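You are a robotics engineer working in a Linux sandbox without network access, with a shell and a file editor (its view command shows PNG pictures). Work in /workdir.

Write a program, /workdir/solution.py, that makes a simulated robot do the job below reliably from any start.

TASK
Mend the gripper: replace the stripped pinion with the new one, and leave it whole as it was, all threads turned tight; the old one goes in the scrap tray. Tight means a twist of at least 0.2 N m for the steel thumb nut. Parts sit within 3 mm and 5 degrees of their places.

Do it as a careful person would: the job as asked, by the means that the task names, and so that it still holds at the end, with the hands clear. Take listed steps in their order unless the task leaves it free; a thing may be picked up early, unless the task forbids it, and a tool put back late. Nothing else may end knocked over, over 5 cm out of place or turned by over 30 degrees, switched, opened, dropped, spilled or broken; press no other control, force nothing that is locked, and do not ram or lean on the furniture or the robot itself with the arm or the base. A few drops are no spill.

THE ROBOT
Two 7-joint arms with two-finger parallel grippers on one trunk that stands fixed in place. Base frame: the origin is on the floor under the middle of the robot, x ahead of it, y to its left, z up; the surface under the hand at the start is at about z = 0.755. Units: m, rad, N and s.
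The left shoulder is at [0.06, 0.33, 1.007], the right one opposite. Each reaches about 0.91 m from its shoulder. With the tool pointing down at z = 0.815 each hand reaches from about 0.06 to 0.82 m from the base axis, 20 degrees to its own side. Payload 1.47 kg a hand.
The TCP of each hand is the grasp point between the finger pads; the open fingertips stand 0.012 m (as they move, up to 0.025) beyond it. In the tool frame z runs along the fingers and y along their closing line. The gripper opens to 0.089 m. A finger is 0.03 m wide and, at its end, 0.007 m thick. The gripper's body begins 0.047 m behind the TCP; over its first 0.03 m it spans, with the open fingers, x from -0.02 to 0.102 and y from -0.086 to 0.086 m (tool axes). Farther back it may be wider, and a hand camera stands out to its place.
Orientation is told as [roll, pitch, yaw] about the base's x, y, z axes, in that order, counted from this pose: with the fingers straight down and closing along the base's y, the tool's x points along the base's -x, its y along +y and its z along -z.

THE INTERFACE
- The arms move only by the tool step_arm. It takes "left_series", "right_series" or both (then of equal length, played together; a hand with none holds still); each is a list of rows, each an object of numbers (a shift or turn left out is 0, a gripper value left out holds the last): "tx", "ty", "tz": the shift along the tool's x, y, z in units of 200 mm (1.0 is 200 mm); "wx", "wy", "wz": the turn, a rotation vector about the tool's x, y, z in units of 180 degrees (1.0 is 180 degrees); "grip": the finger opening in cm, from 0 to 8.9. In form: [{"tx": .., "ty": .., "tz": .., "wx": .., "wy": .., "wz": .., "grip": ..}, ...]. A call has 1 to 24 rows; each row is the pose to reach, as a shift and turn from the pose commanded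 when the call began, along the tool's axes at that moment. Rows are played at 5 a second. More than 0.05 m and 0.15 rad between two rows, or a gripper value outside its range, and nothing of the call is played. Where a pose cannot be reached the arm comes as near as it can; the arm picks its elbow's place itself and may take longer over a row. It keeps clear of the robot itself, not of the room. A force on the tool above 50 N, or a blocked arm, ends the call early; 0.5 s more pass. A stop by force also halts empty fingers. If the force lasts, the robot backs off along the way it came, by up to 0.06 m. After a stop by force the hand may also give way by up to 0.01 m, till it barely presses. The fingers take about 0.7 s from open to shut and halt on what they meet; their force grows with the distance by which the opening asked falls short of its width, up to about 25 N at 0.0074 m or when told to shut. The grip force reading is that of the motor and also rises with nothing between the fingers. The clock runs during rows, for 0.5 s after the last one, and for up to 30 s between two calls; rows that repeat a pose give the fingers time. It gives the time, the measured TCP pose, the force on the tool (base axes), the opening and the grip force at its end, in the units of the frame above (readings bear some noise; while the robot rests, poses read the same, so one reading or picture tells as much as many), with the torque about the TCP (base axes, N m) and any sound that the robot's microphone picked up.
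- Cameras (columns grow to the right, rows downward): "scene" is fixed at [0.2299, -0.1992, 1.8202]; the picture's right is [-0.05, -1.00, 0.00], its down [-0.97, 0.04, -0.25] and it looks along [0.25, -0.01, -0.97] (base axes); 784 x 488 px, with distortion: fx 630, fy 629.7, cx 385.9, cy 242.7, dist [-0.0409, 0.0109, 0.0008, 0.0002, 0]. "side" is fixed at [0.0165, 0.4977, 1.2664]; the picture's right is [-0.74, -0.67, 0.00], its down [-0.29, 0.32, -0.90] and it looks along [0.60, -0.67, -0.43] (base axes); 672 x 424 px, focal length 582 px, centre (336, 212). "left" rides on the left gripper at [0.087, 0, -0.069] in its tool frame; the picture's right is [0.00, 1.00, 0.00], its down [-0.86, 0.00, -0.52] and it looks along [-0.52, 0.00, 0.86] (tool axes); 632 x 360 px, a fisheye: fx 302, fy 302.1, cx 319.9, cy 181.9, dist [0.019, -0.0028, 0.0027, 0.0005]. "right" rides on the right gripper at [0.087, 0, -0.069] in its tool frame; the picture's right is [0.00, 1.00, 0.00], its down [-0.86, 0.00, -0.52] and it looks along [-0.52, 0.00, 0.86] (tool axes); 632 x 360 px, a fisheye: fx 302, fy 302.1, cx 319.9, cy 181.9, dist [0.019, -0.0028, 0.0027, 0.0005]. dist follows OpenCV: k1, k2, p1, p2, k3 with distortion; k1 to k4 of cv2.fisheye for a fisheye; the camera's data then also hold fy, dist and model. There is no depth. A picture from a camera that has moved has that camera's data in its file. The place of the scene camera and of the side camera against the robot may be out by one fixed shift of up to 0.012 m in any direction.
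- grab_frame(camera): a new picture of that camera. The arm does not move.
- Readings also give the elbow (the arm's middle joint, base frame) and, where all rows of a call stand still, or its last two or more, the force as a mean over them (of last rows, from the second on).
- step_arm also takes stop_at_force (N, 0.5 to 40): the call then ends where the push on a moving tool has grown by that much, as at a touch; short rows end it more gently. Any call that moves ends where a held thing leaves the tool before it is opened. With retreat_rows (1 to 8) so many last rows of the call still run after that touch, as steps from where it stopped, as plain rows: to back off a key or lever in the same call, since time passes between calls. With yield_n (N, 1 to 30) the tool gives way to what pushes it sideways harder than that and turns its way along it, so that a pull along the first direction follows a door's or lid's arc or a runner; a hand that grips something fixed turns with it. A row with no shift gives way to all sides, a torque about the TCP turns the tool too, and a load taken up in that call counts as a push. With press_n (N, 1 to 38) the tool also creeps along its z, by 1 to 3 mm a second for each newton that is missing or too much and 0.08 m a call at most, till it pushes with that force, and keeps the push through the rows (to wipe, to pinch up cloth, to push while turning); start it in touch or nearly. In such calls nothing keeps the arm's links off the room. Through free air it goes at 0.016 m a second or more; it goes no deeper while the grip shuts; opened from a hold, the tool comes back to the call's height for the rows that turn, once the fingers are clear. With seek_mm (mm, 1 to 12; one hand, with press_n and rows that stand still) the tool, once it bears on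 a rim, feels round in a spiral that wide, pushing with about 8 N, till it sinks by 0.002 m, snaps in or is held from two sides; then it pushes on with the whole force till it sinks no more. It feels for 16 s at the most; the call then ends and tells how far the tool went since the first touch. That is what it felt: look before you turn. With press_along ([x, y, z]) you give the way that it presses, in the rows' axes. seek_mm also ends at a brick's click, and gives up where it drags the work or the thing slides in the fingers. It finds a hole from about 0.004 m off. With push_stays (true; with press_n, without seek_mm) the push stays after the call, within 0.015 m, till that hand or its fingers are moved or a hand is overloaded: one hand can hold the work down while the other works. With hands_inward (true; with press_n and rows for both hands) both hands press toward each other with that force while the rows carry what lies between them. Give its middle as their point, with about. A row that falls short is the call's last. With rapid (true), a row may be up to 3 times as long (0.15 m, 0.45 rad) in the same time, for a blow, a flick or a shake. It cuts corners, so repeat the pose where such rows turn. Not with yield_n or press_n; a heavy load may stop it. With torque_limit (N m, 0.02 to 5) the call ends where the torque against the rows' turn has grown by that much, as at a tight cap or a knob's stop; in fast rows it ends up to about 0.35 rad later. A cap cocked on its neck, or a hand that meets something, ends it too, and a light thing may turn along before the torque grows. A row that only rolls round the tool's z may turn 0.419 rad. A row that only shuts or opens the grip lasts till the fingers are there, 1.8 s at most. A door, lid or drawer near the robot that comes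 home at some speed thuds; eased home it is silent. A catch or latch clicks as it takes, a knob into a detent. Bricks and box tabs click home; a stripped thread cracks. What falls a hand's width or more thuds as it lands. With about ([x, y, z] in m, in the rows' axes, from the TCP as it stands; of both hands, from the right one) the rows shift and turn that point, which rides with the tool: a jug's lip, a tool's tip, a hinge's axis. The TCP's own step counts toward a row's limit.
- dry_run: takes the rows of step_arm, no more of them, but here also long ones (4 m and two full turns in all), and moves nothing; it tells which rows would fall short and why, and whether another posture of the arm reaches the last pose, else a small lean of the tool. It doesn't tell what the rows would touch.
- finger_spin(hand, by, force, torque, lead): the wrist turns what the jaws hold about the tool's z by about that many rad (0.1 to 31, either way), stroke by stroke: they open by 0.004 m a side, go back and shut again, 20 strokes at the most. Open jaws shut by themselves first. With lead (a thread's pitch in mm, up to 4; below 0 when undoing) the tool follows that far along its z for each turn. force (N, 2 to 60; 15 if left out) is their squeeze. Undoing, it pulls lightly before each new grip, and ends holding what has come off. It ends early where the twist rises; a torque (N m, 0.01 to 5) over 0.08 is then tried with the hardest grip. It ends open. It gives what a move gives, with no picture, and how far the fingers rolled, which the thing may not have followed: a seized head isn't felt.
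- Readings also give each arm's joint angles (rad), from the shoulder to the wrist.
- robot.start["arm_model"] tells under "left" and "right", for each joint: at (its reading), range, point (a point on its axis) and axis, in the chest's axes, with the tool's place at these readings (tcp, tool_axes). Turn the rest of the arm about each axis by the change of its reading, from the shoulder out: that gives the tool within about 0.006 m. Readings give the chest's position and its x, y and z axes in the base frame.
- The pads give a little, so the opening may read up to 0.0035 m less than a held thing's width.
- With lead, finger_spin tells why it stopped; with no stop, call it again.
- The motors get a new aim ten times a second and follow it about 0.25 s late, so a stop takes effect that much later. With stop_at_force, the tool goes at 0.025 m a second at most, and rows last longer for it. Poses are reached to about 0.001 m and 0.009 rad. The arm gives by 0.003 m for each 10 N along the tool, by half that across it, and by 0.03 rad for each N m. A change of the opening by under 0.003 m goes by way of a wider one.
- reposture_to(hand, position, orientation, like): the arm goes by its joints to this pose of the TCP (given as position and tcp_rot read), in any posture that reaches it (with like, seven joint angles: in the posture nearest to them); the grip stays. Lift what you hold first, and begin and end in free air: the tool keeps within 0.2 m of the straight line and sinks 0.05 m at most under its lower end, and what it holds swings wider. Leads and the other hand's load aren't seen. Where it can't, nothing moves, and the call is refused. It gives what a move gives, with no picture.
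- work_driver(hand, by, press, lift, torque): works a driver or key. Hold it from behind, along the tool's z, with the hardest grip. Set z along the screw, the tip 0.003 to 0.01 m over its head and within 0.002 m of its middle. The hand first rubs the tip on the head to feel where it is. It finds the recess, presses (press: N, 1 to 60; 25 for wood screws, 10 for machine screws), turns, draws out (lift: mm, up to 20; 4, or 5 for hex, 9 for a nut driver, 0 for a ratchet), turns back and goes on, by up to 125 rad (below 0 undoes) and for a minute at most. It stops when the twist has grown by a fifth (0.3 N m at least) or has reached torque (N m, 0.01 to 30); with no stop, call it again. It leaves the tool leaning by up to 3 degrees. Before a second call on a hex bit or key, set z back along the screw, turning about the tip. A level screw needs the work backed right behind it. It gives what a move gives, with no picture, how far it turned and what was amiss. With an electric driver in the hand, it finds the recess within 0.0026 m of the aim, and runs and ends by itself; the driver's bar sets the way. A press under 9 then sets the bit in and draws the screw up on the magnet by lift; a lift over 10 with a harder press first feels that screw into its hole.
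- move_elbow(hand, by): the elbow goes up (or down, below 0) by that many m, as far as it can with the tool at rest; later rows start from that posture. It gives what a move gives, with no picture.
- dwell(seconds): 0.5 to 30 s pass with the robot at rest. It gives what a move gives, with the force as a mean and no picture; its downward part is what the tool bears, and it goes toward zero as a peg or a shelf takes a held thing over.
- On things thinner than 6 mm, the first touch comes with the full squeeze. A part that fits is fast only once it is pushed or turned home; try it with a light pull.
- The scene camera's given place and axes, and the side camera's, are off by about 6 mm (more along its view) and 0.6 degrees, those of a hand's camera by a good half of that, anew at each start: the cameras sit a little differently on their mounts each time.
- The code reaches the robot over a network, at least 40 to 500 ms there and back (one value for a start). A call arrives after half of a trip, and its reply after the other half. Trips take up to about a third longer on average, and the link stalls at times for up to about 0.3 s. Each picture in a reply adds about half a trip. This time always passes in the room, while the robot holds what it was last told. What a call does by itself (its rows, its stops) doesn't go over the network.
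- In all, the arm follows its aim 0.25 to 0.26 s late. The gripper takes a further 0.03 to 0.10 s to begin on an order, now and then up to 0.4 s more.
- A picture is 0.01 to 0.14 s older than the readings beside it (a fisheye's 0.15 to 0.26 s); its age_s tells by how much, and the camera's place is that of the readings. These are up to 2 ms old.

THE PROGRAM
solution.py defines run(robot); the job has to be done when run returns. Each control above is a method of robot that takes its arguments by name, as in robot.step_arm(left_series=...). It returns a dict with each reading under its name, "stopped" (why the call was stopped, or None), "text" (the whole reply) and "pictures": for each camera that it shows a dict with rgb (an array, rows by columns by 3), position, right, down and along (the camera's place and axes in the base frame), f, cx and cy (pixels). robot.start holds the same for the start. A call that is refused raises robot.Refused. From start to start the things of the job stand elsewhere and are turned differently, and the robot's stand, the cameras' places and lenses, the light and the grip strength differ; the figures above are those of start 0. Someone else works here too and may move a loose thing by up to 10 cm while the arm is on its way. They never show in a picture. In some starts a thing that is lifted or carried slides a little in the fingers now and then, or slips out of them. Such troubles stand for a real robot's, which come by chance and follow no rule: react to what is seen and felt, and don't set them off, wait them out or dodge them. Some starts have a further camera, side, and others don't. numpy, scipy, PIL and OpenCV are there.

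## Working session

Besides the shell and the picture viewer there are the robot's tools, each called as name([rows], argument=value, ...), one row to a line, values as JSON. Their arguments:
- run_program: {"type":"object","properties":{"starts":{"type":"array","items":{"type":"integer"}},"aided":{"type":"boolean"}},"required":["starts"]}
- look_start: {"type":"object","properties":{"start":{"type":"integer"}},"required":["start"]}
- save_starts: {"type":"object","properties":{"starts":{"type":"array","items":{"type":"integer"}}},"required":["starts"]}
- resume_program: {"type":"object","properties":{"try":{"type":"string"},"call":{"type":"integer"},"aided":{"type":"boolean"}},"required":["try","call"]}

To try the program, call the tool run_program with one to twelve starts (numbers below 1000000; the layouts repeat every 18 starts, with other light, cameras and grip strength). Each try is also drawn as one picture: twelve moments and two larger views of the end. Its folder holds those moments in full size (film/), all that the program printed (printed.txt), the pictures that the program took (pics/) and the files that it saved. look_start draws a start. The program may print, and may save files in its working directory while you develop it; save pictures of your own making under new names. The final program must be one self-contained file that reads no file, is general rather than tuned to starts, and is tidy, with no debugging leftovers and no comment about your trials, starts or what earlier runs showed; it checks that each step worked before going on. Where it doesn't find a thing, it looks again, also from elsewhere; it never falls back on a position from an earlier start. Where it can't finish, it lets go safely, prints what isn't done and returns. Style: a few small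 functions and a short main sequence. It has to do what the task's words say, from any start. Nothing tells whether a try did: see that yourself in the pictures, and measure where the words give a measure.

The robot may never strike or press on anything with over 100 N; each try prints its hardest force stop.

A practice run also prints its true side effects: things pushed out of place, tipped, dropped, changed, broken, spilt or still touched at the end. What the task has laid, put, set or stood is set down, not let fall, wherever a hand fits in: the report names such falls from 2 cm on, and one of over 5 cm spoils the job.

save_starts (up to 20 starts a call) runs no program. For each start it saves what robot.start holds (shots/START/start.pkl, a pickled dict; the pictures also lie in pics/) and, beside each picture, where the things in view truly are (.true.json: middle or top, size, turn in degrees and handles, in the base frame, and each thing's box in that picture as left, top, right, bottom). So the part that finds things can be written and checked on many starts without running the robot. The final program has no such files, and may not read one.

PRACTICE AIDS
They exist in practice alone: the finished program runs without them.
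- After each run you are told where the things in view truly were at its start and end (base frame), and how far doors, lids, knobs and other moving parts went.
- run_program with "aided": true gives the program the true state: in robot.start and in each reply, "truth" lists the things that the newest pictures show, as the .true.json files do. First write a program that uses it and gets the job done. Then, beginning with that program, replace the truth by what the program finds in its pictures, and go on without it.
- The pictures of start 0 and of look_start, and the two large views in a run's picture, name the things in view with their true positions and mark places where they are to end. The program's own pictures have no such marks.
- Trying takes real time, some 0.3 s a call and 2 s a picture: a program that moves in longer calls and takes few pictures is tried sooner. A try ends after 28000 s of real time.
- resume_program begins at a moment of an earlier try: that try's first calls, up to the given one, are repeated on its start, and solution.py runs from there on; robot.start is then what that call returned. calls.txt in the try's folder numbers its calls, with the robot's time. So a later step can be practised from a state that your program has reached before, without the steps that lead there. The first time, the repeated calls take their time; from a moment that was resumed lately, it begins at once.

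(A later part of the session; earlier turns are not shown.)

View /workdir/view/scene0.png

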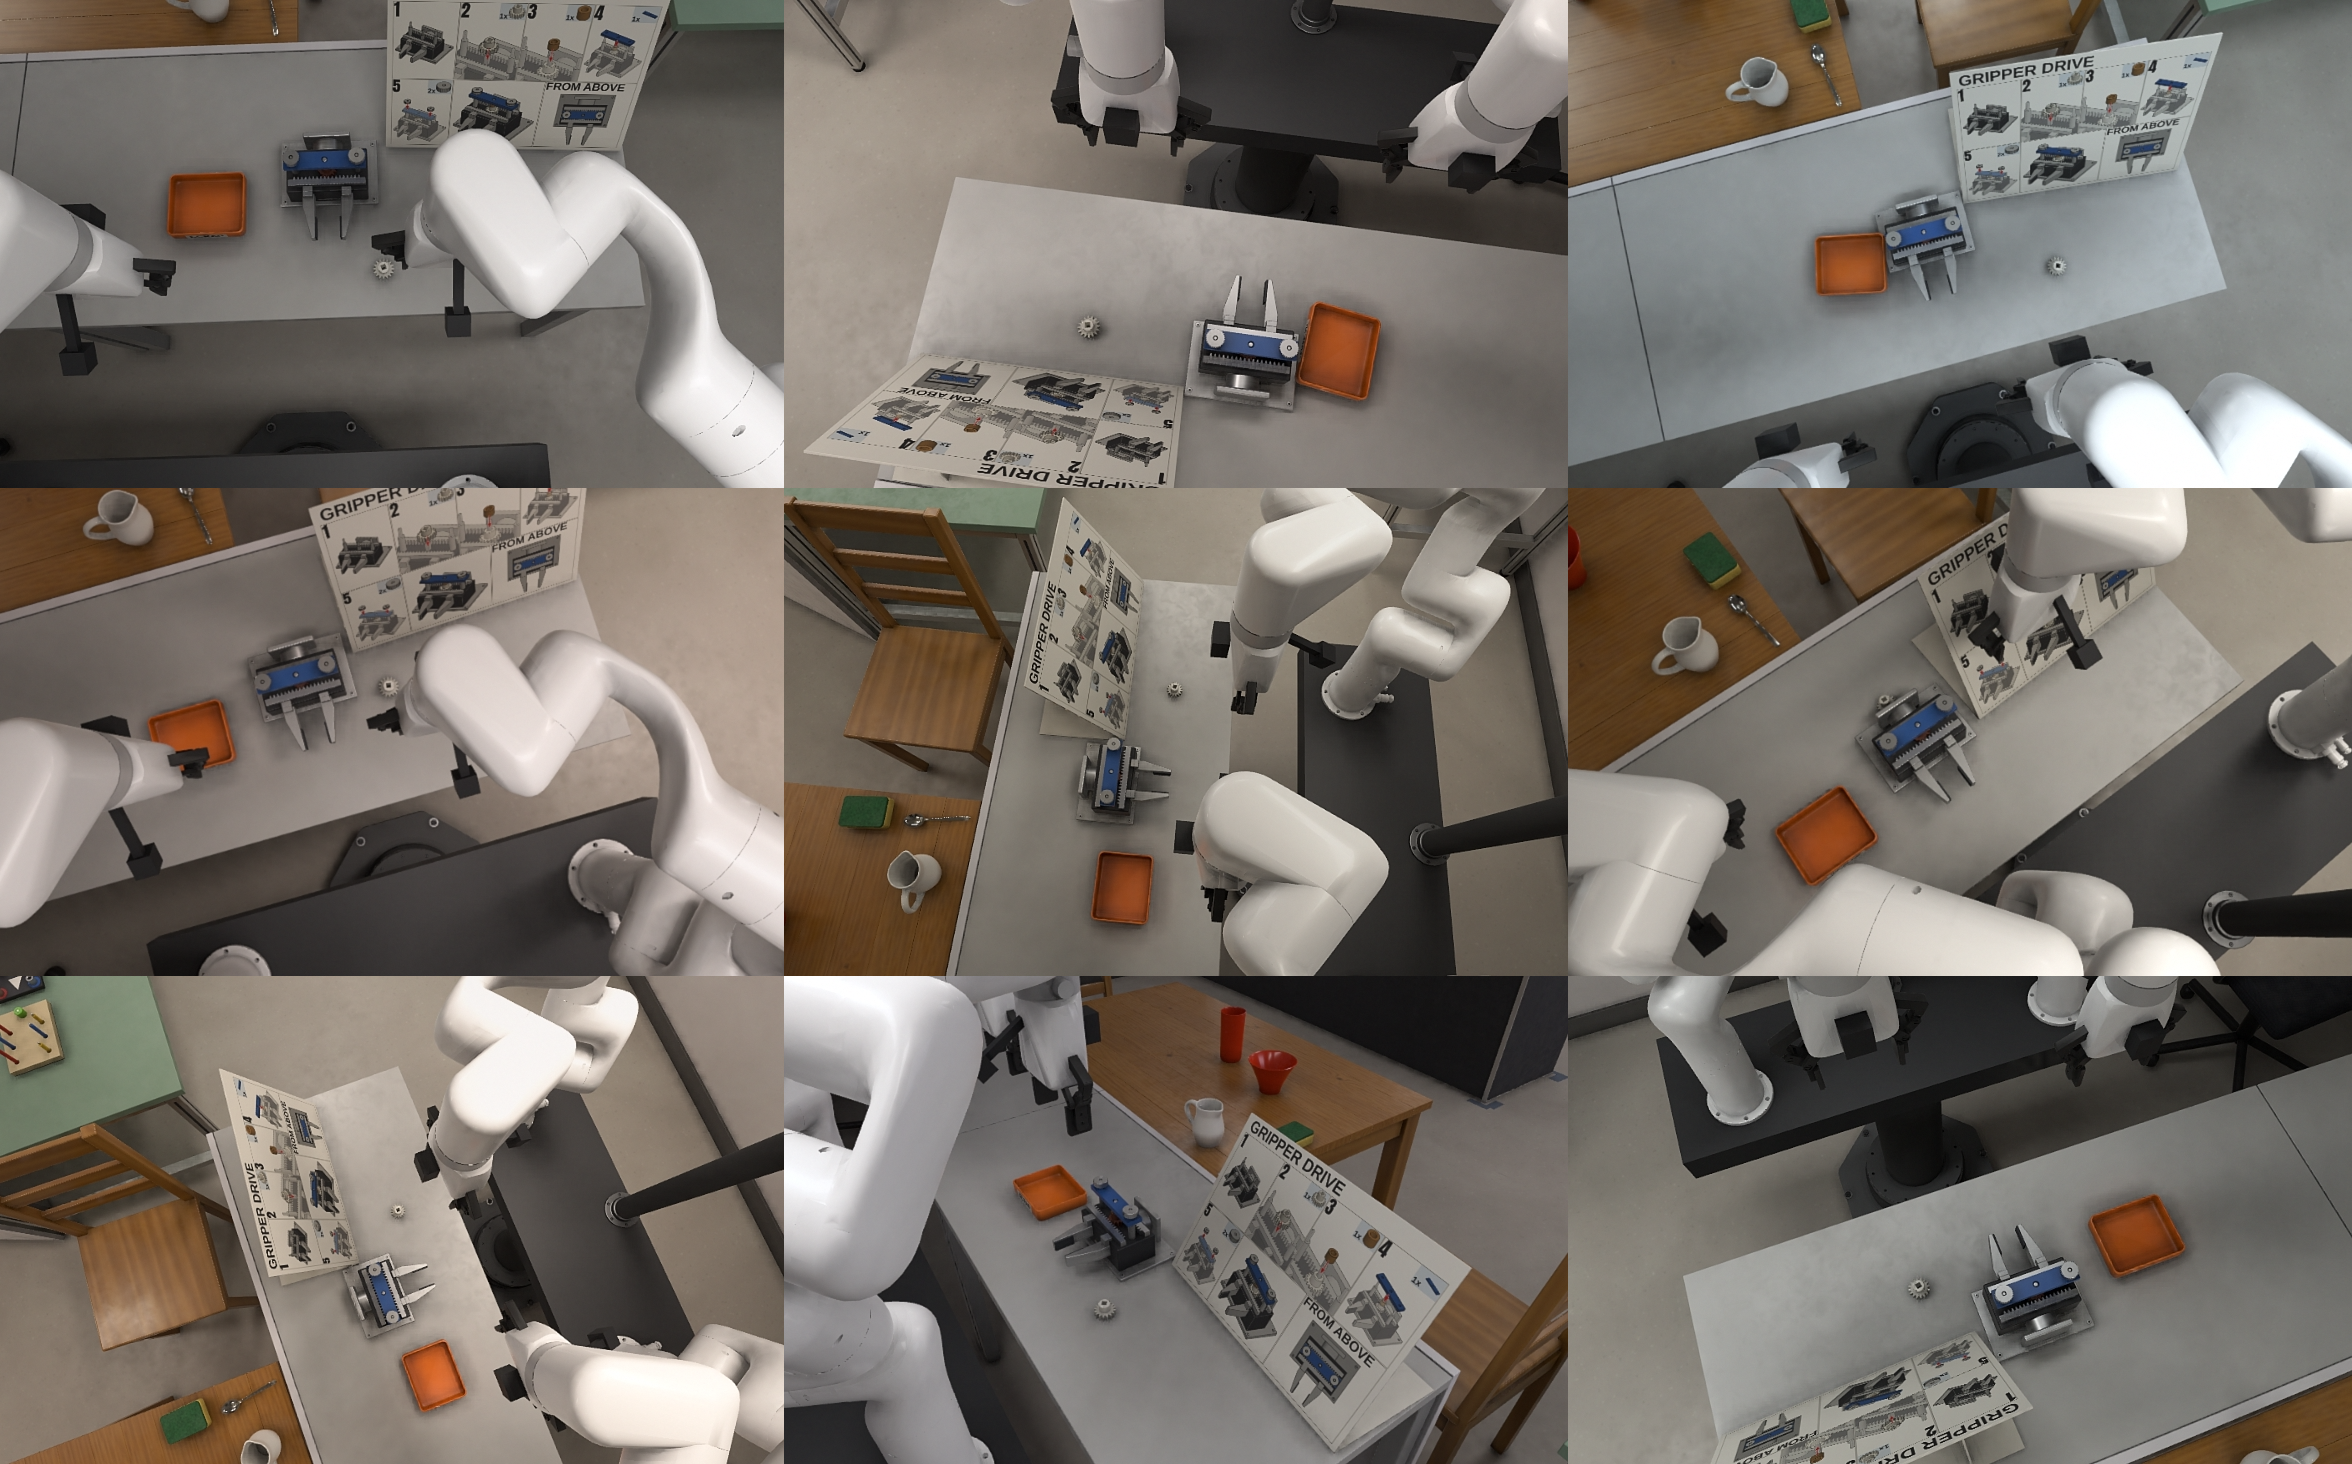

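View /workdir/view/scene1.png

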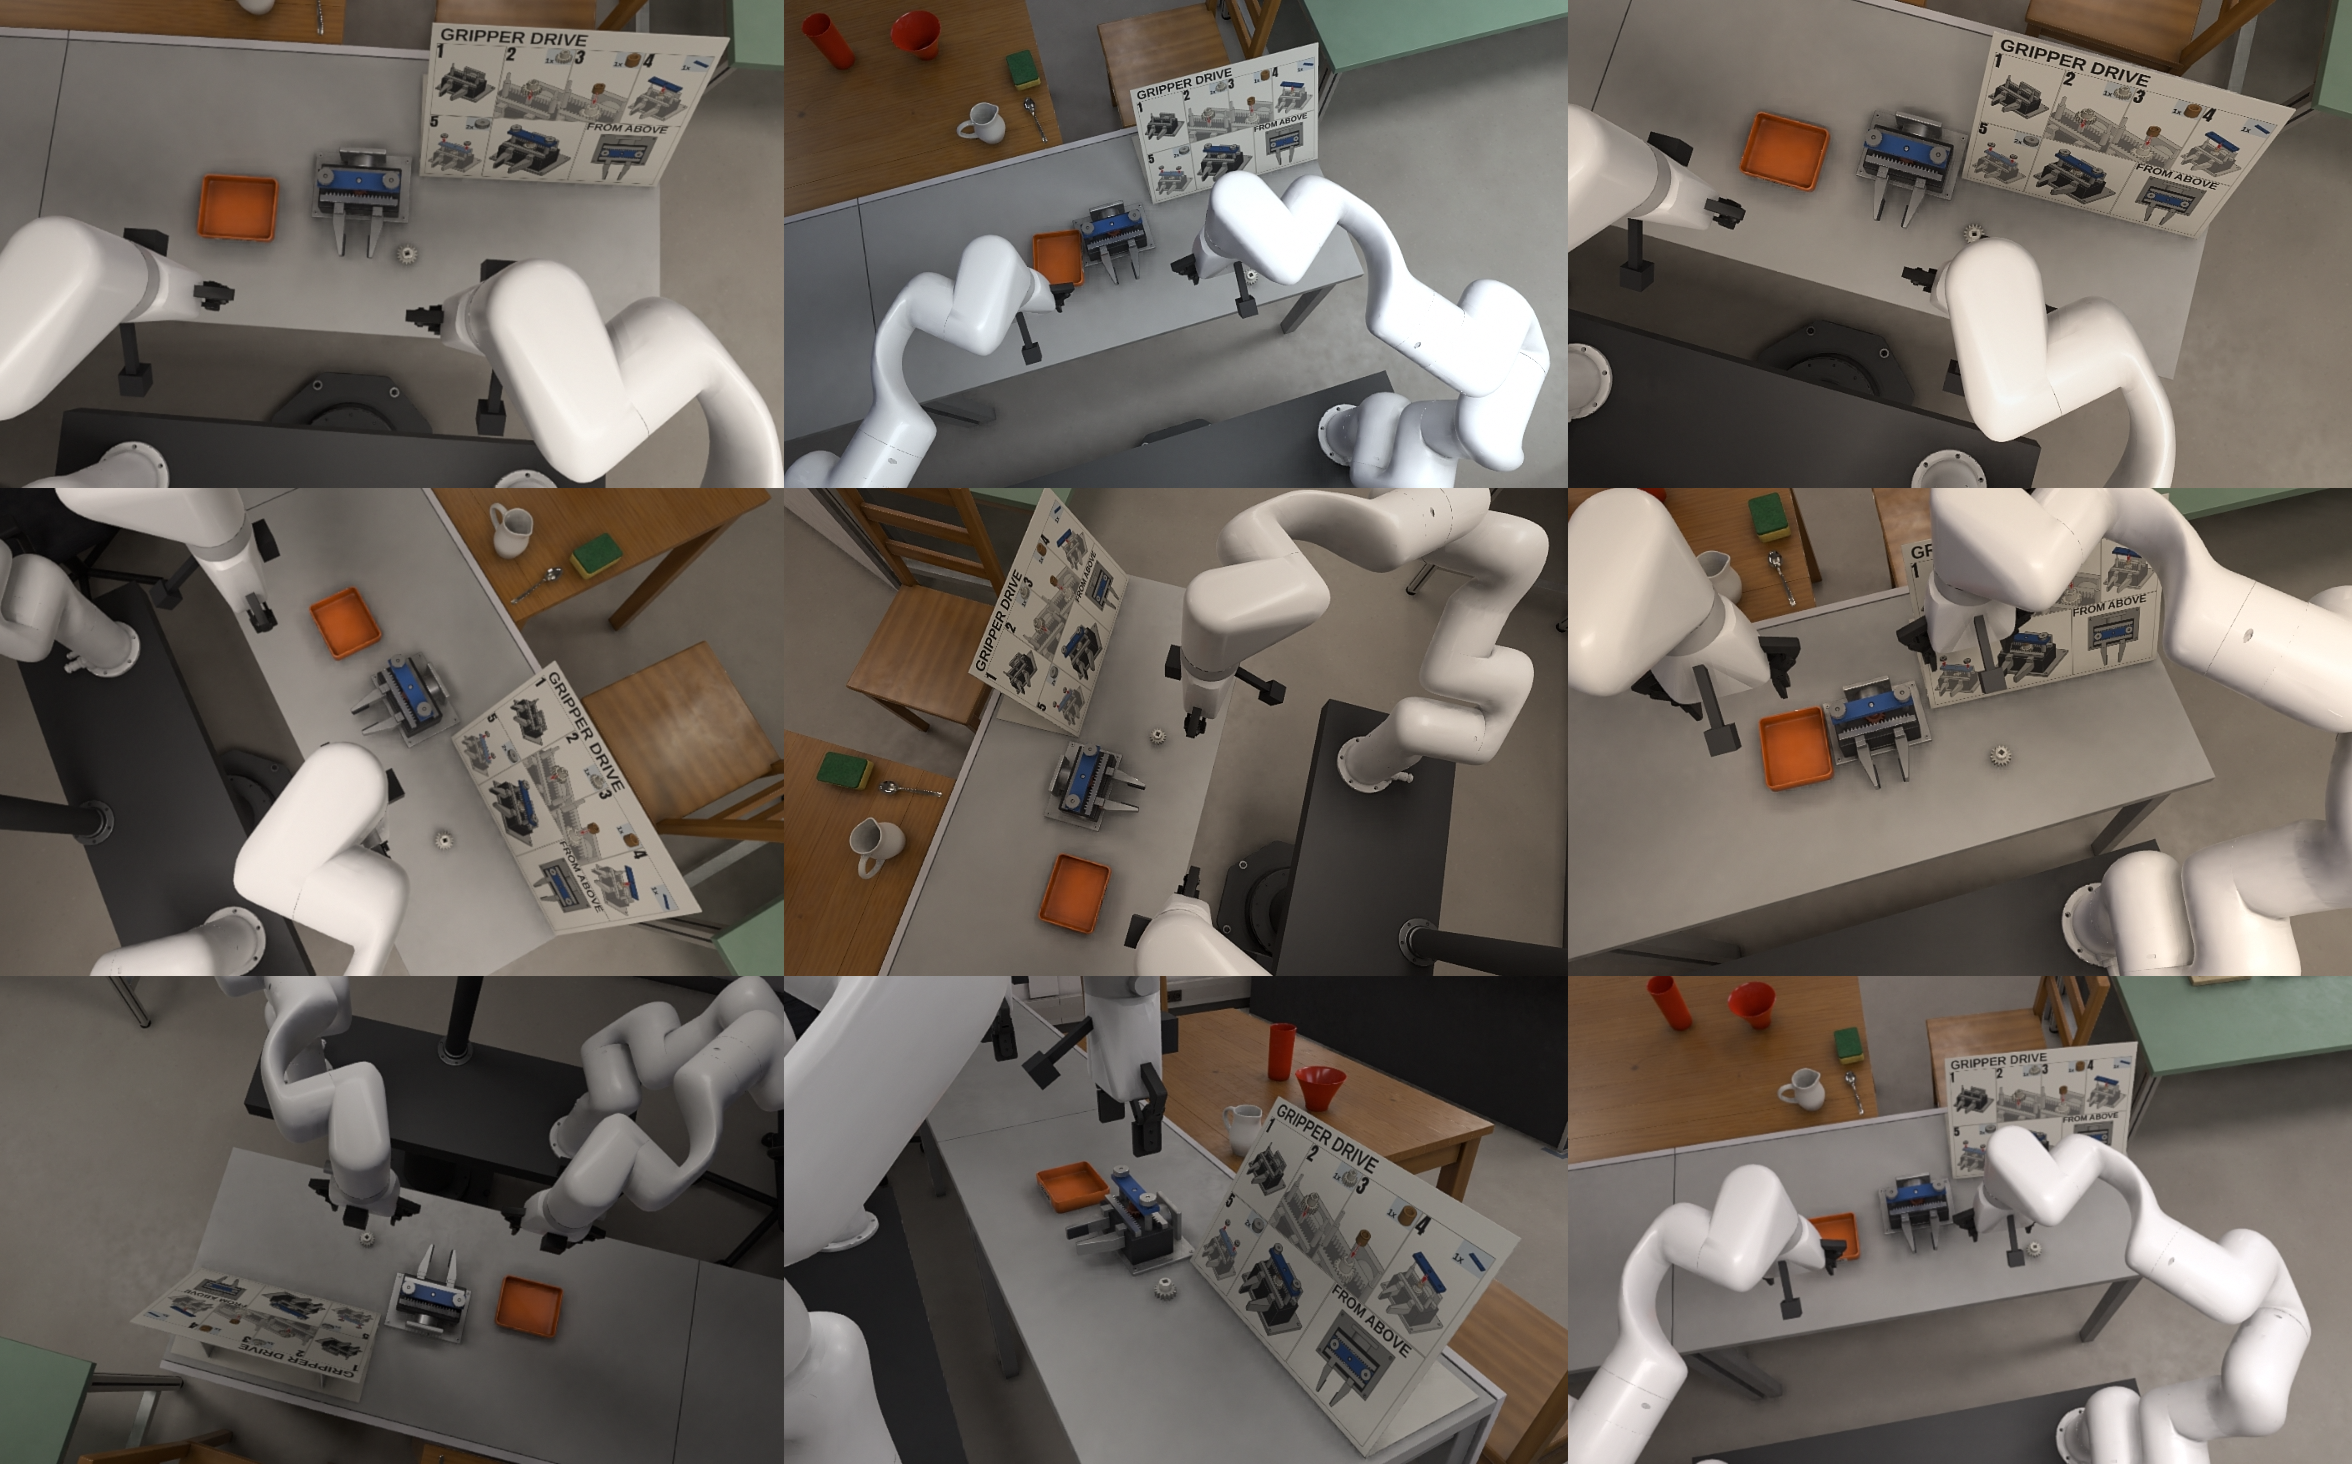

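```bash
cd /workdir; python3 -c "
from PIL import Image
a=Image.open('shots/16/pics/000_scene.png').crop((400,110,745,488)).resize((1380,1512),Image.LANCZOS); a.save('view/a.png')
W=Image.new('RGB',(784*2,488*2))
for k,c in enumerate(['scene','side','left','right']):
    W.paste(Image.open(f'shots/5/pics/000_{c}.png'),(784*(k%2),488*(k//2)))
W.save('view/b.png')
"
```

```text
(no output)
```

View /workdir/view/a.png

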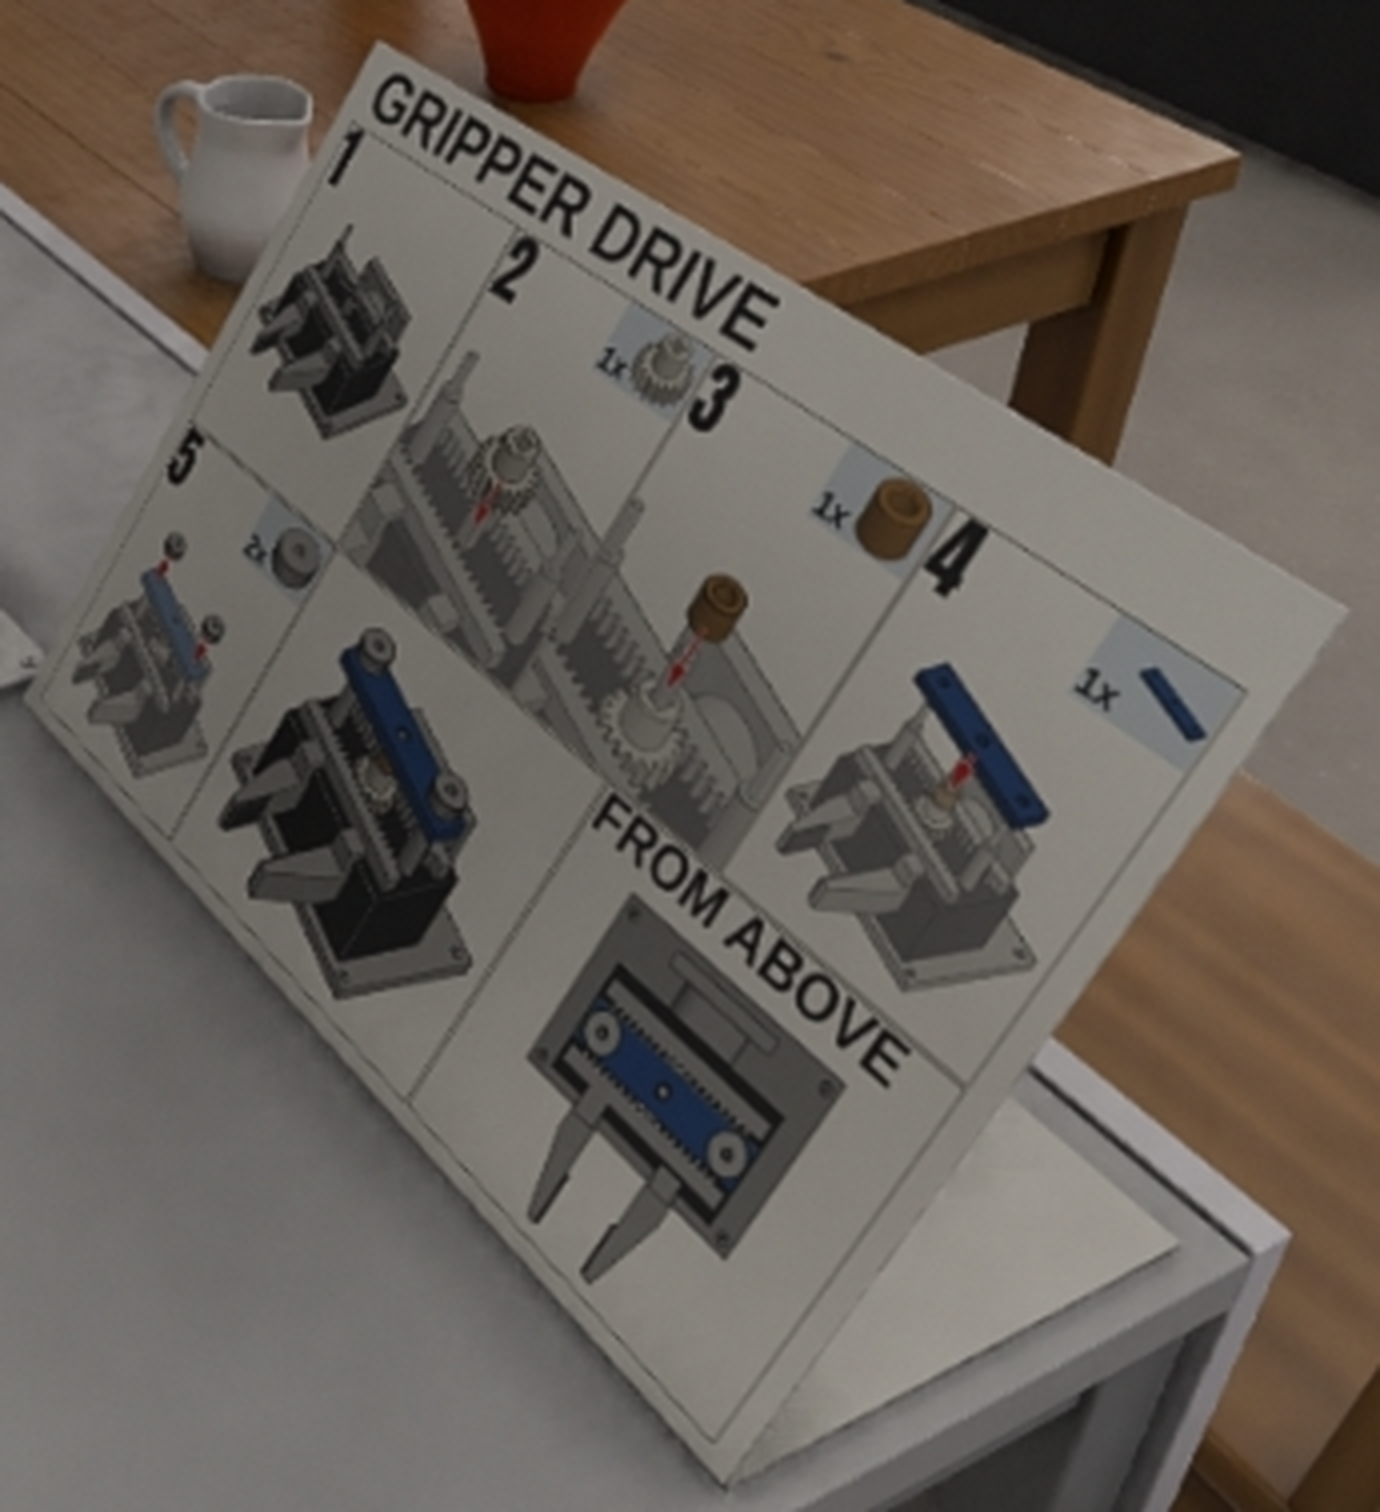

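View /workdir/view/b.png

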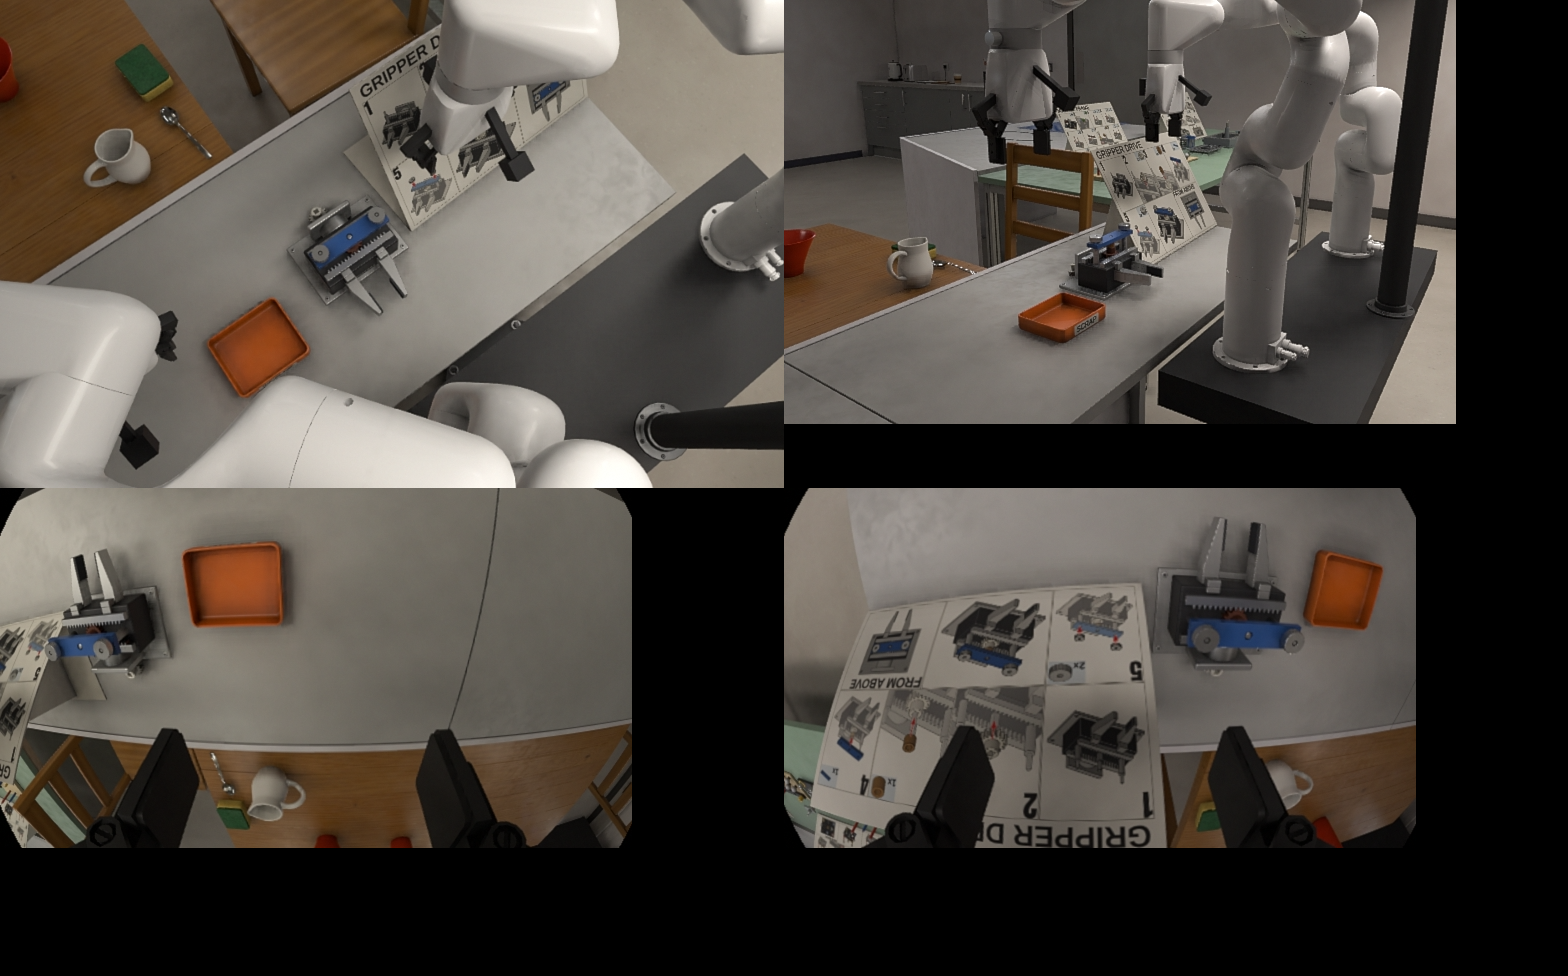

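```bash
mkdir -p /workdir/dev; cd /workdir; cat > dev/base.py <<'EOF'
import numpy as np, cv2, pickle, time
from scipy.spatial.transform import Rotation as Rot
DOWN = np.diag([-1.0, 1.0, -1.0])
def tool_axes(roll=0.0, pitch=0.0, yaw=0.0):
    return Rot.from_euler('xyz', [roll, pitch, yaw]).as_matrix() @ DOWN
class Arm:
    def __init__(s, robot, side):
        s.robot, s.side = robot, side
        s.r = robot.start
        s.log = []
    def take(s, r):
        s.r = r
        return r
    @property
    def p(s): return np.array(s.r[s.side + '_position'], float)
    @property
    def R(s): return tool_axes(*s.r[s.side + '_tcp_rot'])
    @property
    def w(s): return s.r[s.side + '_gripper_width']
    @property
    def f(s): return np.array(s.r[s.side + '_contact_force'], float)
    def rows(s, p, R, step=0.04, turn=0.14, grip=None):
        d = s.R.T @ (np.asarray(p) - s.p)
        w = Rot.from_matrix(s.R.T @ R).as_rotvec()
        n = max(1, int(np.ceil(max(np.linalg.norm(d) / step, np.linalg.norm(w) / turn))))
        out = []
        for k in range(1, n + 1):
            a = k / n
            row = dict(zip(('tx', 'ty', 'tz', 'wx', 'wy', 'wz'), map(float, [*(a * d / 0.2), *(a * w / np.pi)])))
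            if grip is not None: row['grip'] = grip * 100
            out.append(row)
        return out
    def play(s, rows, **kw):
        return s.take(s.robot.step_arm(**{s.side + '_series': rows}, **kw))
    def go(s, p, R=None, step=0.04, turn=0.14, grip=None, **kw):
        R = s.R if R is None else R
        while True:
            rows = s.rows(p, R, step, turn, grip)
            r = s.play(rows[:24], **kw)
            if len(rows) <= 24 or r['stopped']: return r
    def grip(s, w):
        return s.play([{'grip': w * 100}])
    def snap(s, tag=''):
        r = s.take(s.robot.grab_frame(camera=s.side))
        pic = dict(r['pictures'][s.side]); pic['p'] = s.p; pic['R'] = s.R; pic['tag'] = tag; pic['w'] = s.w
        pic['truth'] = r.get('truth')
        s.log.append(pic)
        return pic
    def say(s, tag=''):
        r = s.r; k = s.side
        print(tag, 't', r['t'], 'p', r[k+'_position'], 'rot', r[k+'_tcp_rot'], 'F', r[k+'_contact_force'], 'M', r[k+'_moment'], 'w', r[k+'_gripper_width'], 'gf', r[k+'_gripper_force'], 'q7', r[k+'_joint angles'][6], 'stop', r['stopped'])
def truth_of(r):
    t = r['truth']
    t = t['things'] if isinstance(t, dict) else t
    return t
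EOF
cat > dev/e1.py <<'EOF'
def run(robot):
    print(robot.start.keys()); print(robot.start['truth'])
    a = Arm(robot, 'right')
    B = np.array([o for o in truth_of(robot.start) if o['name']=='bearing bridge'][0]['centre'])
    print([m for m in dir(robot) if not m.startswith('_')])
    t0=time.time()
    r=a.go(B+[0,0,0.12], tool_axes()); print(r['text']); print(r.keys(), list(r.get('pictures',{})), time.time()-t0)
    t0=time.time(); a.snap('a'); print(a.r['text'], time.time()-t0)
    for dz,dx,yaw in [(0.06,0,0),(0.06,0.04,0),(0.045,-0.04,0),(0.06,0,1.57),(0.06,0,3.0),(0.06,0,1.5),(0.06,0,0),(0.06,0,-1.0)]:
        tgt=B+[dx,0,dz]
        a.go(tgt, tool_axes(yaw=yaw)); a.say(str(tgt)); print(a.r['right_joint angles']); a.snap('b')
    pickle.dump(a.log, open('log.pkl','wb'))
EOF
cat dev/base.py dev/e1.py > solution.py
```

```text
(no output)
```

run_program(starts=[4], aided=true)

```text
start 4: the program crashed; ended at 3 s after 2 calls; force stops 0; side effects: none; picture: runs/002_start4/film.png
truly, at the start (base frame, m): pinion middle [0.464, -0.298, 0.767], turned 81.0 degrees; bronze sleeve middle [0.57, -0.07, 0.845], turned -90.0 degrees; bearing bridge middle [0.57, -0.07, 0.857], turned -90.0 degrees; steel thumb nut middle [0.57, -0.018, 0.869], turned -90.0 degrees; steel thumb nut middle [0.57, -0.122, 0.869], turned -90.0 degrees; stripped pinion middle [0.57, -0.07, 0.827], turned -90.0 degrees; scrap top [0.53, 0.14, 0.759], turned -90.0 degrees; scrap tray middle [0.53, 0.14, 0.769], turned -90.0 degrees
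truly, at the end (base frame, m): pinion middle [0.464, -0.298, 0.767], turned 81.0 degrees; bronze sleeve middle [0.57, -0.07, 0.845], turned -90.0 degrees; bearing bridge middle [0.57, -0.07, 0.857], turned -90.0 degrees; steel thumb nut middle [0.57, -0.018, 0.869], turned -90.0 degrees; steel thumb nut middle [0.57, -0.122, 0.869], turned -90.0 degrees; stripped pinion middle [0.57, -0.07, 0.827], turned -90.0 degrees; scrap top [0.53, 0.14, 0.759], turned -90.0 degrees; scrap tray middle [0.53, 0.14, 0.769], turned -90.0 degrees; gripper leaflet middle [0.66, -0.377, 0.888], turned -90.0 degrees
 [0.026, 0.026, 0.014], 'yaw': -90.0, 'tilt': 0, 'foot_top_z': [0.862, 0.876]}, {'name': 'stripped pinion', 'centre': [0.57, -0.07, 0.827], 'size': [0.036, 0.036, 0.024], 'yaw': -90.0, 'tilt': 0, 'foot_top_z': [0.815, 0.839]}, {'name': 'scrap', 'top': [0.53, 0.14, 0.759], 'size': [0.124, 0.104], 'yaw': -90.0}, {'name': 'scrap tray', 'centre': [0.53, 0.14, 0.769], 'size': [0.13, 0.11, 0.028], 'yaw': -90.0, 'tilt': 0, 'foot_top_z': [0.755, 0.783]}]
['Refused', 'start']
t: 2.8
left_position: [0.3817, 0.0878, 1.1239]
left_tcp_rot: [0.0, 0.0, 0.0]
left_contact_force: [0.6, -0.9, 0.5]
left_moment: [-0.02, -0.01, 0.0]
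left_gripper_width: 0.0888
left_gripper_force: 0.0
left_joint angles: [0.777, -0.239, -0.112, 1.841, -0.026, 1.539, -2.471]
left_elbow: [0.0505, 0.3486, 1.3048]
right_position: [0.5707, -0.0701, 0.9785]
right_tcp_rot: [0.0, 0.0, 0.0]
right_contact_force: [-0.3, -0.1, -1.1]
right_moment: [-0.02, 0.01, 0.02]
right_gripper_width: 0.0891
right_gripper_force: 0.1
right_joint angles: [1.025, 0.421, -0.689, 1.557, 0.276, 1.264, -2.848]
right_elbow: [0.1713, -0.2145, 1.2587]
right joints allow a turn about the tool's z of: [6.283, -0.175]
chest position: [-0.0001, -0.0001, 1.007]
chest axes: [[1.0, 0.0, 0.0], [0.0, 1.0, 0.0], [0.0, 0.0, 1.0]]
dict_keys(['stopped', 'text', 't', 'left_position', 'left_tcp_rot', 'left_contact_force', 'left_moment', 'left_gripper_width', 'left_gripper_force', 'left_joint angles', 'left_elbow', 'right_position', 'right_tcp_rot', 'right_contact_force', 'right_moment', 'right_gripper_width', 'right_gripper_force', 'right_joint angles', 'right_elbow', "right joints allow a turn about the tool's z of", 'chest position', 'chest axes', 'truth', 'pictures']) [] 1.7496552467346191
Traceback (most recent call last):
  File "solution.py", line 63, in run
    t0=time.time(); a.snap('a'); print(a.r['text'], time.time()-t0)
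                    ~~~~~~^^^^^
  File "solution.py", line 45, in snap
    pic = dict(r['pictures'][s.side]); pic['p'] = s.p; pic['R'] = s.R; pic['tag'] = tag; pic['w'] = s.w
                                                  ^^^
  File "solution.py", line 15, in p
    def p(s): return np.array(s.r[s.side + '_position'], float)
                              ~~~^^^^^^^^^^^^^^^^^^^^^^
KeyError: 'right_position'
```

save_starts(starts=[18,19,20,21,22,23,24,25,26,27,28,29,30,31,32,33,34,35,41,59])

```text
shots/18: start.pkl, pics/000_scene.true.json, pics/000_right.true.json, pics/000_left.true.json, pics/000_side.true.json
shots/19: start.pkl, pics/000_scene.true.json, pics/000_right.true.json, pics/000_left.true.json, pics/000_side.true.json
shots/20: start.pkl, pics/000_scene.true.json, pics/000_right.true.json, pics/000_left.true.json, pics/000_side.true.json
shots/21: start.pkl, pics/000_scene.true.json, pics/000_right.true.json, pics/000_left.true.json, pics/000_side.true.json
shots/22: start.pkl, pics/000_scene.true.json, pics/000_right.true.json, pics/000_left.true.json, pics/000_side.true.json
shots/23: start.pkl, pics/000_scene.true.json, pics/000_right.true.json, pics/000_left.true.json, pics/000_side.true.json
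shots/24: start.pkl, pics/000_scene.true.json, pics/000_right.true.json, pics/000_left.true.json, pics/000_side.true.json
shots/25: start.pkl, pics/000_scene.true.json, pics/000_right.true.json, pics/000_left.true.json, pics/000_side.true.json
shots/26: start.pkl, pics/000_scene.true.json, pics/000_right.true.json, pics/000_left.true.json, pics/000_side.true.json
shots/27: start.pkl, pics/000_scene.true.json, pics/000_right.true.json, pics/000_left.true.json, pics/000_side.true.json
shots/28: start.pkl, pics/000_scene.true.json, pics/000_right.true.json, pics/000_left.true.json, pics/000_side.true.json
shots/29: start.pkl, pics/000_scene.true.json, pics/000_right.true.json, pics/000_left.true.json, pics/000_side.true.json
shots/30: start.pkl, pics/000_scene.true.json, pics/000_right.true.json, pics/000_left.true.json, pics/000_side.true.json
shots/31: start.pkl, pics/000_scene.true.json, pics/000_right.true.json, pics/000_left.true.json, pics/000_side.true.json
shots/32: start.pkl, pics/000_scene.true.json, pics/000_right.true.json, pics/000_left.true.json, pics/000_side.true.json
shots/33: start.pkl, pics/000_scene.true.json, pics/000_right.true.json, pics/000_left.true.json, pics/000_side.true.json
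shots/34: start.pkl, pics/000_scene.true.json, pics/000_right.true.json, pics/000_left.true.json, pics/000_side.true.json
shots/35: start.pkl, pics/000_scene.true.json, pics/000_right.true.json, pics/000_left.true.json, pics/000_side.true.json
shots/41: start.pkl, pics/000_scene.true.json, pics/000_right.true.json, pics/000_left.true.json, pics/000_side.true.json
shots/59: start.pkl, pics/000_scene.true.json, pics/000_right.true.json, pics/000_left.true.json, pics/000_side.true.json
```

```bash
cd /workdir; cat > dev/tr.py <<'EOF'
import json,glob,pickle,numpy as np
def truth(i):
    d={}
    for f in glob.glob(f'/workdir/shots/{i}/pics/*.true.json'):
        for o in json.load(open(f))['things']:
            c=o.get('centre',o.get('top'))
            d.setdefault(o['name'],{})[str(c)]=(np.array(c),o['yaw'])
    return {k:list(v.values()) for k,v in d.items()}
EOF
cd dev; python3 -c "
from tr import *
for i in list(range(36))+[41,59]:
    t=truth(i); B=t['bearing bridge'][0][0]
    s=str(i)+' '+str(B[:2])+str(t['bearing bridge'][0][1])
    for n in ['pinion','scrap tray','gripper leaflet']:
        if n in t: s+=' '+n[:4]+str(np.round(t[n][0][0]-[B[0],B[1],0],3).tolist())+str(int(t[n][0][1]))
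    print(s)
"; cd ..; ls runs/002_start4; cat runs/002_start4/calls.txt
```

```text
0 [ 0.62 -0.12]-90.0 pini[-0.162, -0.089, 0.767]110 scra[-0.04, 0.21, 0.769]-90
1 [ 0.57 -0.07]-90.0 pini[-0.01, -0.249, 0.767]-78 scra[-0.024, 0.144, 0.773]-8 grip[0.161, -0.295, 0.888]-89
2 [ 0.62 -0.02]-90.0 pini[-0.114, -0.224, 0.767]65
3 [0.52 0.08]-90.0 pini[-0.043, -0.141, 0.767]-10 scra[-0.04, 0.21, 0.769]-90 grip[0.138, -0.303, 0.888]-87
4 [ 0.57 -0.07]-90.0 pini[-0.106, -0.228, 0.767]81 scra[-0.04, 0.21, 0.769]-90
5 [0.42 0.23]-90.0 pini[0.09, 0.008, 0.771]-94 scra[-0.04, 0.21, 0.769]-90 grip[0.081, -0.311, 0.888]-87
6 [ 0.52 -0.02]-90.0 pini[-0.101, -0.171, 0.767]96 scra[-0.04, 0.21, 0.769]-90 grip[0.108, -0.303, 0.888]-95
7 [ 0.47 -0.07]-90.0 pini[-0.101, -0.13, 0.767]51 scra[-0.04, 0.21, 0.769]-90 grip[0.135, -0.313, 0.888]-93
8 [0.62 0.03]-90.0 pini[-0.081, -0.161, 0.767]-76 scra[-0.04, 0.21, 0.769]-90
9 [ 0.57 -0.02]-90.0 pini[-0.1, -0.087, 0.767]-68 scra[-0.04, 0.21, 0.769]-90
10 [0.62 0.03]-90.0 pini[-0.175, -0.271, 0.767]-167 scra[-0.016, 0.137, 0.773]-11
11 [ 0.57 -0.12]-90.0 pini[-0.091, -0.139, 0.767]112 scra[-0.04, 0.21, 0.769]-90 grip[0.098, -0.301, 0.888]-89
12 [ 0.57 -0.07]-90.0 pini[-0.067, -0.277, 0.767]-11 scra[-0.04, 0.21, 0.769]-90 grip[0.133, -0.316, 0.888]-91
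13 [ 0.62 -0.12]-90.0 pini[-0.106, -0.145, 0.767]176 scra[-0.04, 0.21, 0.769]-90
14 [ 0.47 -0.07]-90.0 pini[-0.105, -0.189, 0.767]-143 scra[0.0, 0.143, 0.769]178 grip[0.101, -0.311, 0.888]-92
15 [0.52 0.08]-90.0 pini[-0.101, -0.168, 0.767]-120 scra[-0.04, 0.21, 0.769]-90 grip[0.149, -0.305, 0.888]-90
16 [0.52 0.03]-90.0 pini[-0.017, -0.144, 0.767]-97 scra[-0.04, 0.21, 0.769]-90 grip[0.149, -0.305, 0.888]-90
17 [ 0.62 -0.07]-90.0 pini[-0.142, -0.244, 0.767]-96 scra[-0.04, 0.21, 0.769]-90
18 [ 0.62 -0.12]-90.0 pini[-0.162, -0.089, 0.767]110 scra[-0.04, 0.21, 0.769]-90
19 [ 0.57 -0.07]-90.0 pini[-0.01, -0.249, 0.767]-78 scra[-0.024, 0.144, 0.773]-8
20 [ 0.62 -0.02]-90.0 pini[-0.114, -0.224, 0.767]65 scra[-0.012, 0.148, 0.773]78 grip[0.122, -0.304, 0.888]-96
21 [0.52 0.08]-90.0 pini[-0.043, -0.141, 0.767]-10 scra[-0.04, 0.21, 0.769]-90 grip[0.138, -0.303, 0.888]-87
22 [ 0.57 -0.07]-90.0 pini[-0.106, -0.228, 0.767]81 scra[-0.04, 0.21, 0.769]-90 grip[0.09, -0.307, 0.888]-90
23 [0.42 0.23]-90.0 pini[0.09, 0.008, 0.771]-94 scra[-0.04, 0.21, 0.769]-90 grip[0.081, -0.311, 0.888]-87
24 [ 0.52 -0.02]-90.0 pini[-0.101, -0.171, 0.767]96 scra[-0.04, 0.21, 0.769]-90 grip[0.108, -0.303, 0.888]-95
25 [ 0.47 -0.07]-90.0 pini[-0.101, -0.13, 0.767]51 scra[-0.04, 0.21, 0.769]-90 grip[0.135, -0.313, 0.888]-93
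26 [0.62 0.03]-90.0 pini[-0.081, -0.161, 0.767]-76 scra[-0.04, 0.21, 0.769]-90
27 [ 0.57 -0.02]-90.0 pini[-0.1, -0.087, 0.767]-68 scra[-0.04, 0.21, 0.769]-90
28 [0.62 0.03]-90.0 pini[-0.175, -0.271, 0.767]-167
29 [ 0.57 -0.12]-90.0 pini[-0.091, -0.139, 0.767]112 scra[-0.04, 0.21, 0.769]-90 grip[0.098, -0.301, 0.888]-89
30 [ 0.57 -0.07]-90.0 pini[-0.067, -0.277, 0.767]-11 scra[-0.04, 0.21, 0.769]-90
31 [ 0.62 -0.12]-90.0 pini[-0.106, -0.145, 0.767]176
32 [ 0.47 -0.07]-90.0 pini[-0.105, -0.189, 0.767]-143 scra[0.0, 0.143, 0.769]178 grip[0.101, -0.311, 0.888]-92
33 [0.52 0.08]-90.0 pini[-0.101, -0.168, 0.767]-120 scra[-0.04, 0.21, 0.769]-90 grip[0.149, -0.305, 0.888]-90
34 [0.52 0.03]-90.0 pini[-0.017, -0.144, 0.767]-97 scra[-0.04, 0.21, 0.769]-90 grip[0.149, -0.305, 0.888]-90
35 [ 0.62 -0.07]-90.0 pini[-0.142, -0.244, 0.767]-96 scra[-0.04, 0.21, 0.769]-90
41 [0.42 0.23]-90.0 pini[0.09, 0.008, 0.771]-94 scra[-0.04, 0.21, 0.769]-90 grip[0.081, -0.311, 0.888]-87
59 [0.42 0.23]-90.0 pini[0.09, 0.008, 0.771]-94 scra[-0.04, 0.21, 0.769]-90 grip[0.081, -0.311, 0.888]-87
calls.txt
film
film.png
pics
printed.txt
solution.py
1 2.8 s step_arm
2 3.0 s grab_frame
```

```bash
cd /workdir; python3 - <<'EOF'
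s=open('dev/base.py').read()
s=s.replace("r = s.take(s.robot.grab_frame(camera=s.side))","r = s.robot.grab_frame(camera=s.side); s.last=r")
open('dev/base.py','w').write(s)
EOF
cat > dev/e1.py <<'EOF'
def run(robot):
    a = Arm(robot, 'right')
    B = np.array([o for o in truth_of(robot.start) if o['name']=='bearing bridge'][0]['centre'])
    r=a.go(B+[0,0,0.12], tool_axes())
    t0=time.time(); a.snap('a'); print(a.last['text'], a.last.keys(), time.time()-t0)
    for dz,dx,dy,yaw in [(0.06,0,0,0),(0.06,0.04,0,0),(0.045,-0.04,0,0),(0.075,0.0,0.02,-1.0),(0.06,0,0.03,-1.57),(0.06,0,0.05,-3.14),(0.06,0,0.05,-4.7)]:
        tgt=B+[dx,dy,dz]
        a.go(tgt, tool_axes(yaw=yaw)); a.say(str(tgt)); print(a.r['right_joint angles']); a.snap('b')
    pickle.dump(a.log, open('log.pkl','wb'))
EOF
cat dev/base.py dev/e1.py > solution.py
```

```text
(no output)
```

run_program(starts=[4], aided=true)

```text
start 4: the program ran to its end; ended at 19 s after 16 calls; force stops 0; side effects: none; picture: runs/004_start4/film.png
truly, at the start (base frame, m): pinion middle [0.464, -0.298, 0.767], turned 81.0 degrees; bronze sleeve middle [0.57, -0.07, 0.845], turned -90.0 degrees; bearing bridge middle [0.57, -0.07, 0.857], turned -90.0 degrees; steel thumb nut middle [0.57, -0.018, 0.869], turned -90.0 degrees; steel thumb nut middle [0.57, -0.122, 0.869], turned -90.0 degrees; stripped pinion middle [0.57, -0.07, 0.827], turned -90.0 degrees; scrap top [0.53, 0.14, 0.759], turned -90.0 degrees; scrap tray middle [0.53, 0.14, 0.769], turned -90.0 degrees
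truly, at the end (base frame, m): pinion middle [0.464, -0.298, 0.767], turned 81.0 degrees; bronze sleeve middle [0.57, -0.07, 0.845], turned -90.0 degrees; bearing bridge middle [0.57, -0.07, 0.857], turned -90.0 degrees; steel thumb nut middle [0.57, -0.018, 0.869], turned -90.0 degrees; steel thumb nut middle [0.57, -0.122, 0.869], turned -90.0 degrees; stripped pinion middle [0.57, -0.07, 0.827], turned -90.0 degrees; scrap top [0.53, 0.14, 0.759], turned -90.0 degrees; scrap tray middle [0.53, 0.14, 0.769], turned -90.0 degrees; gripper leaflet middle [0.66, -0.377, 0.888], turned -90.0 degrees; milk jug middle [0.935, 0.17, 0.79], turned 100.0 degrees; teaspoon middle [0.945, 0.04, 0.747], turned 8.0 degrees
taken dict_keys(['stopped', 'text', 'taken', 'truth', 'pictures']) 1.7519590854644775
[ 0.57  -0.07   0.917] t 4.3 p [0.5687, -0.0705, 0.916] rot [0.0, 0.002, 0.0] F [-0.2, -0.3, -1.0] M [-0.01, 0.04, 0.01] w 0.0891 gf 0.0 q7 -2.882 stop None
[1.042, 0.469, -0.689, 1.681, 0.328, 1.11, -2.882]
[ 0.61  -0.07   0.917] t 5.7 p [0.6088, -0.0694, 0.9161] rot [0.0, 0.002, 0.0] F [0.1, -0.2, 1.4] M [-0.03, 0.0, -0.02] w 0.0891 gf 0.0 q7 -2.92 stop None
[0.923, 0.597, -0.642, 1.485, 0.372, 1.185, -2.92]
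[ 0.53  -0.07   0.902] t 8.1 p [0.5332, -0.0693, 0.9019] rot [0.0, -0.002, 0.0] F [0.1, -0.7, 0.2] M [-0.03, 0.02, 0.01] w 0.0891 gf 0.0 q7 -2.831 stop None
[1.133, 0.374, -0.705, 1.852, 0.281, 1.016, -2.831]
[ 0.57  -0.05   0.932] t 10.6 p [0.5693, -0.0504, 0.9324] rot [0.004, -0.003, -1.0] F [-0.4, -0.5, -0.3] M [0.01, 0.0, 0.02] w 0.0891 gf 0.0 q7 -1.913 stop None
[1.18, 0.548, -0.862, 1.602, 0.436, 1.192, -1.913]
[ 0.57  -0.04   0.917] t 12.5 p [0.5687, -0.0403, 0.9176] rot [-0.002, -0.003, -1.572] F [-0.1, -0.1, 0.1] M [-0.02, 0.02, 0.04] w 0.0891 gf 0.0 q7 -1.381 stop None
[1.239, 0.628, -0.942, 1.588, 0.532, 1.204, -1.381]
[ 0.57  -0.02   0.917] t 15.8 p [0.5702, -0.0201, 0.9166] rot [-0.001, 0.002, -3.14] F [-1.0, 0.0, -0.5] M [-0.02, -0.01, 0.02] w 0.0891 gf 0.0 q7 0.099 stop None
[1.356, 0.824, -1.18, 1.511, 0.775, 1.328, 0.099]
[ 0.57  -0.02   0.917] t 19.1 p [0.5704, -0.0198, 0.9176] rot [-0.002, 0.0, 1.583] F [1.5, 0.5, -0.2] M [0.01, 0.02, -0.02] w 0.0891 gf 0.1 q7 1.578 stop None
[1.414, 0.983, -1.374, 1.491, 0.963, 1.45, 1.578]
```

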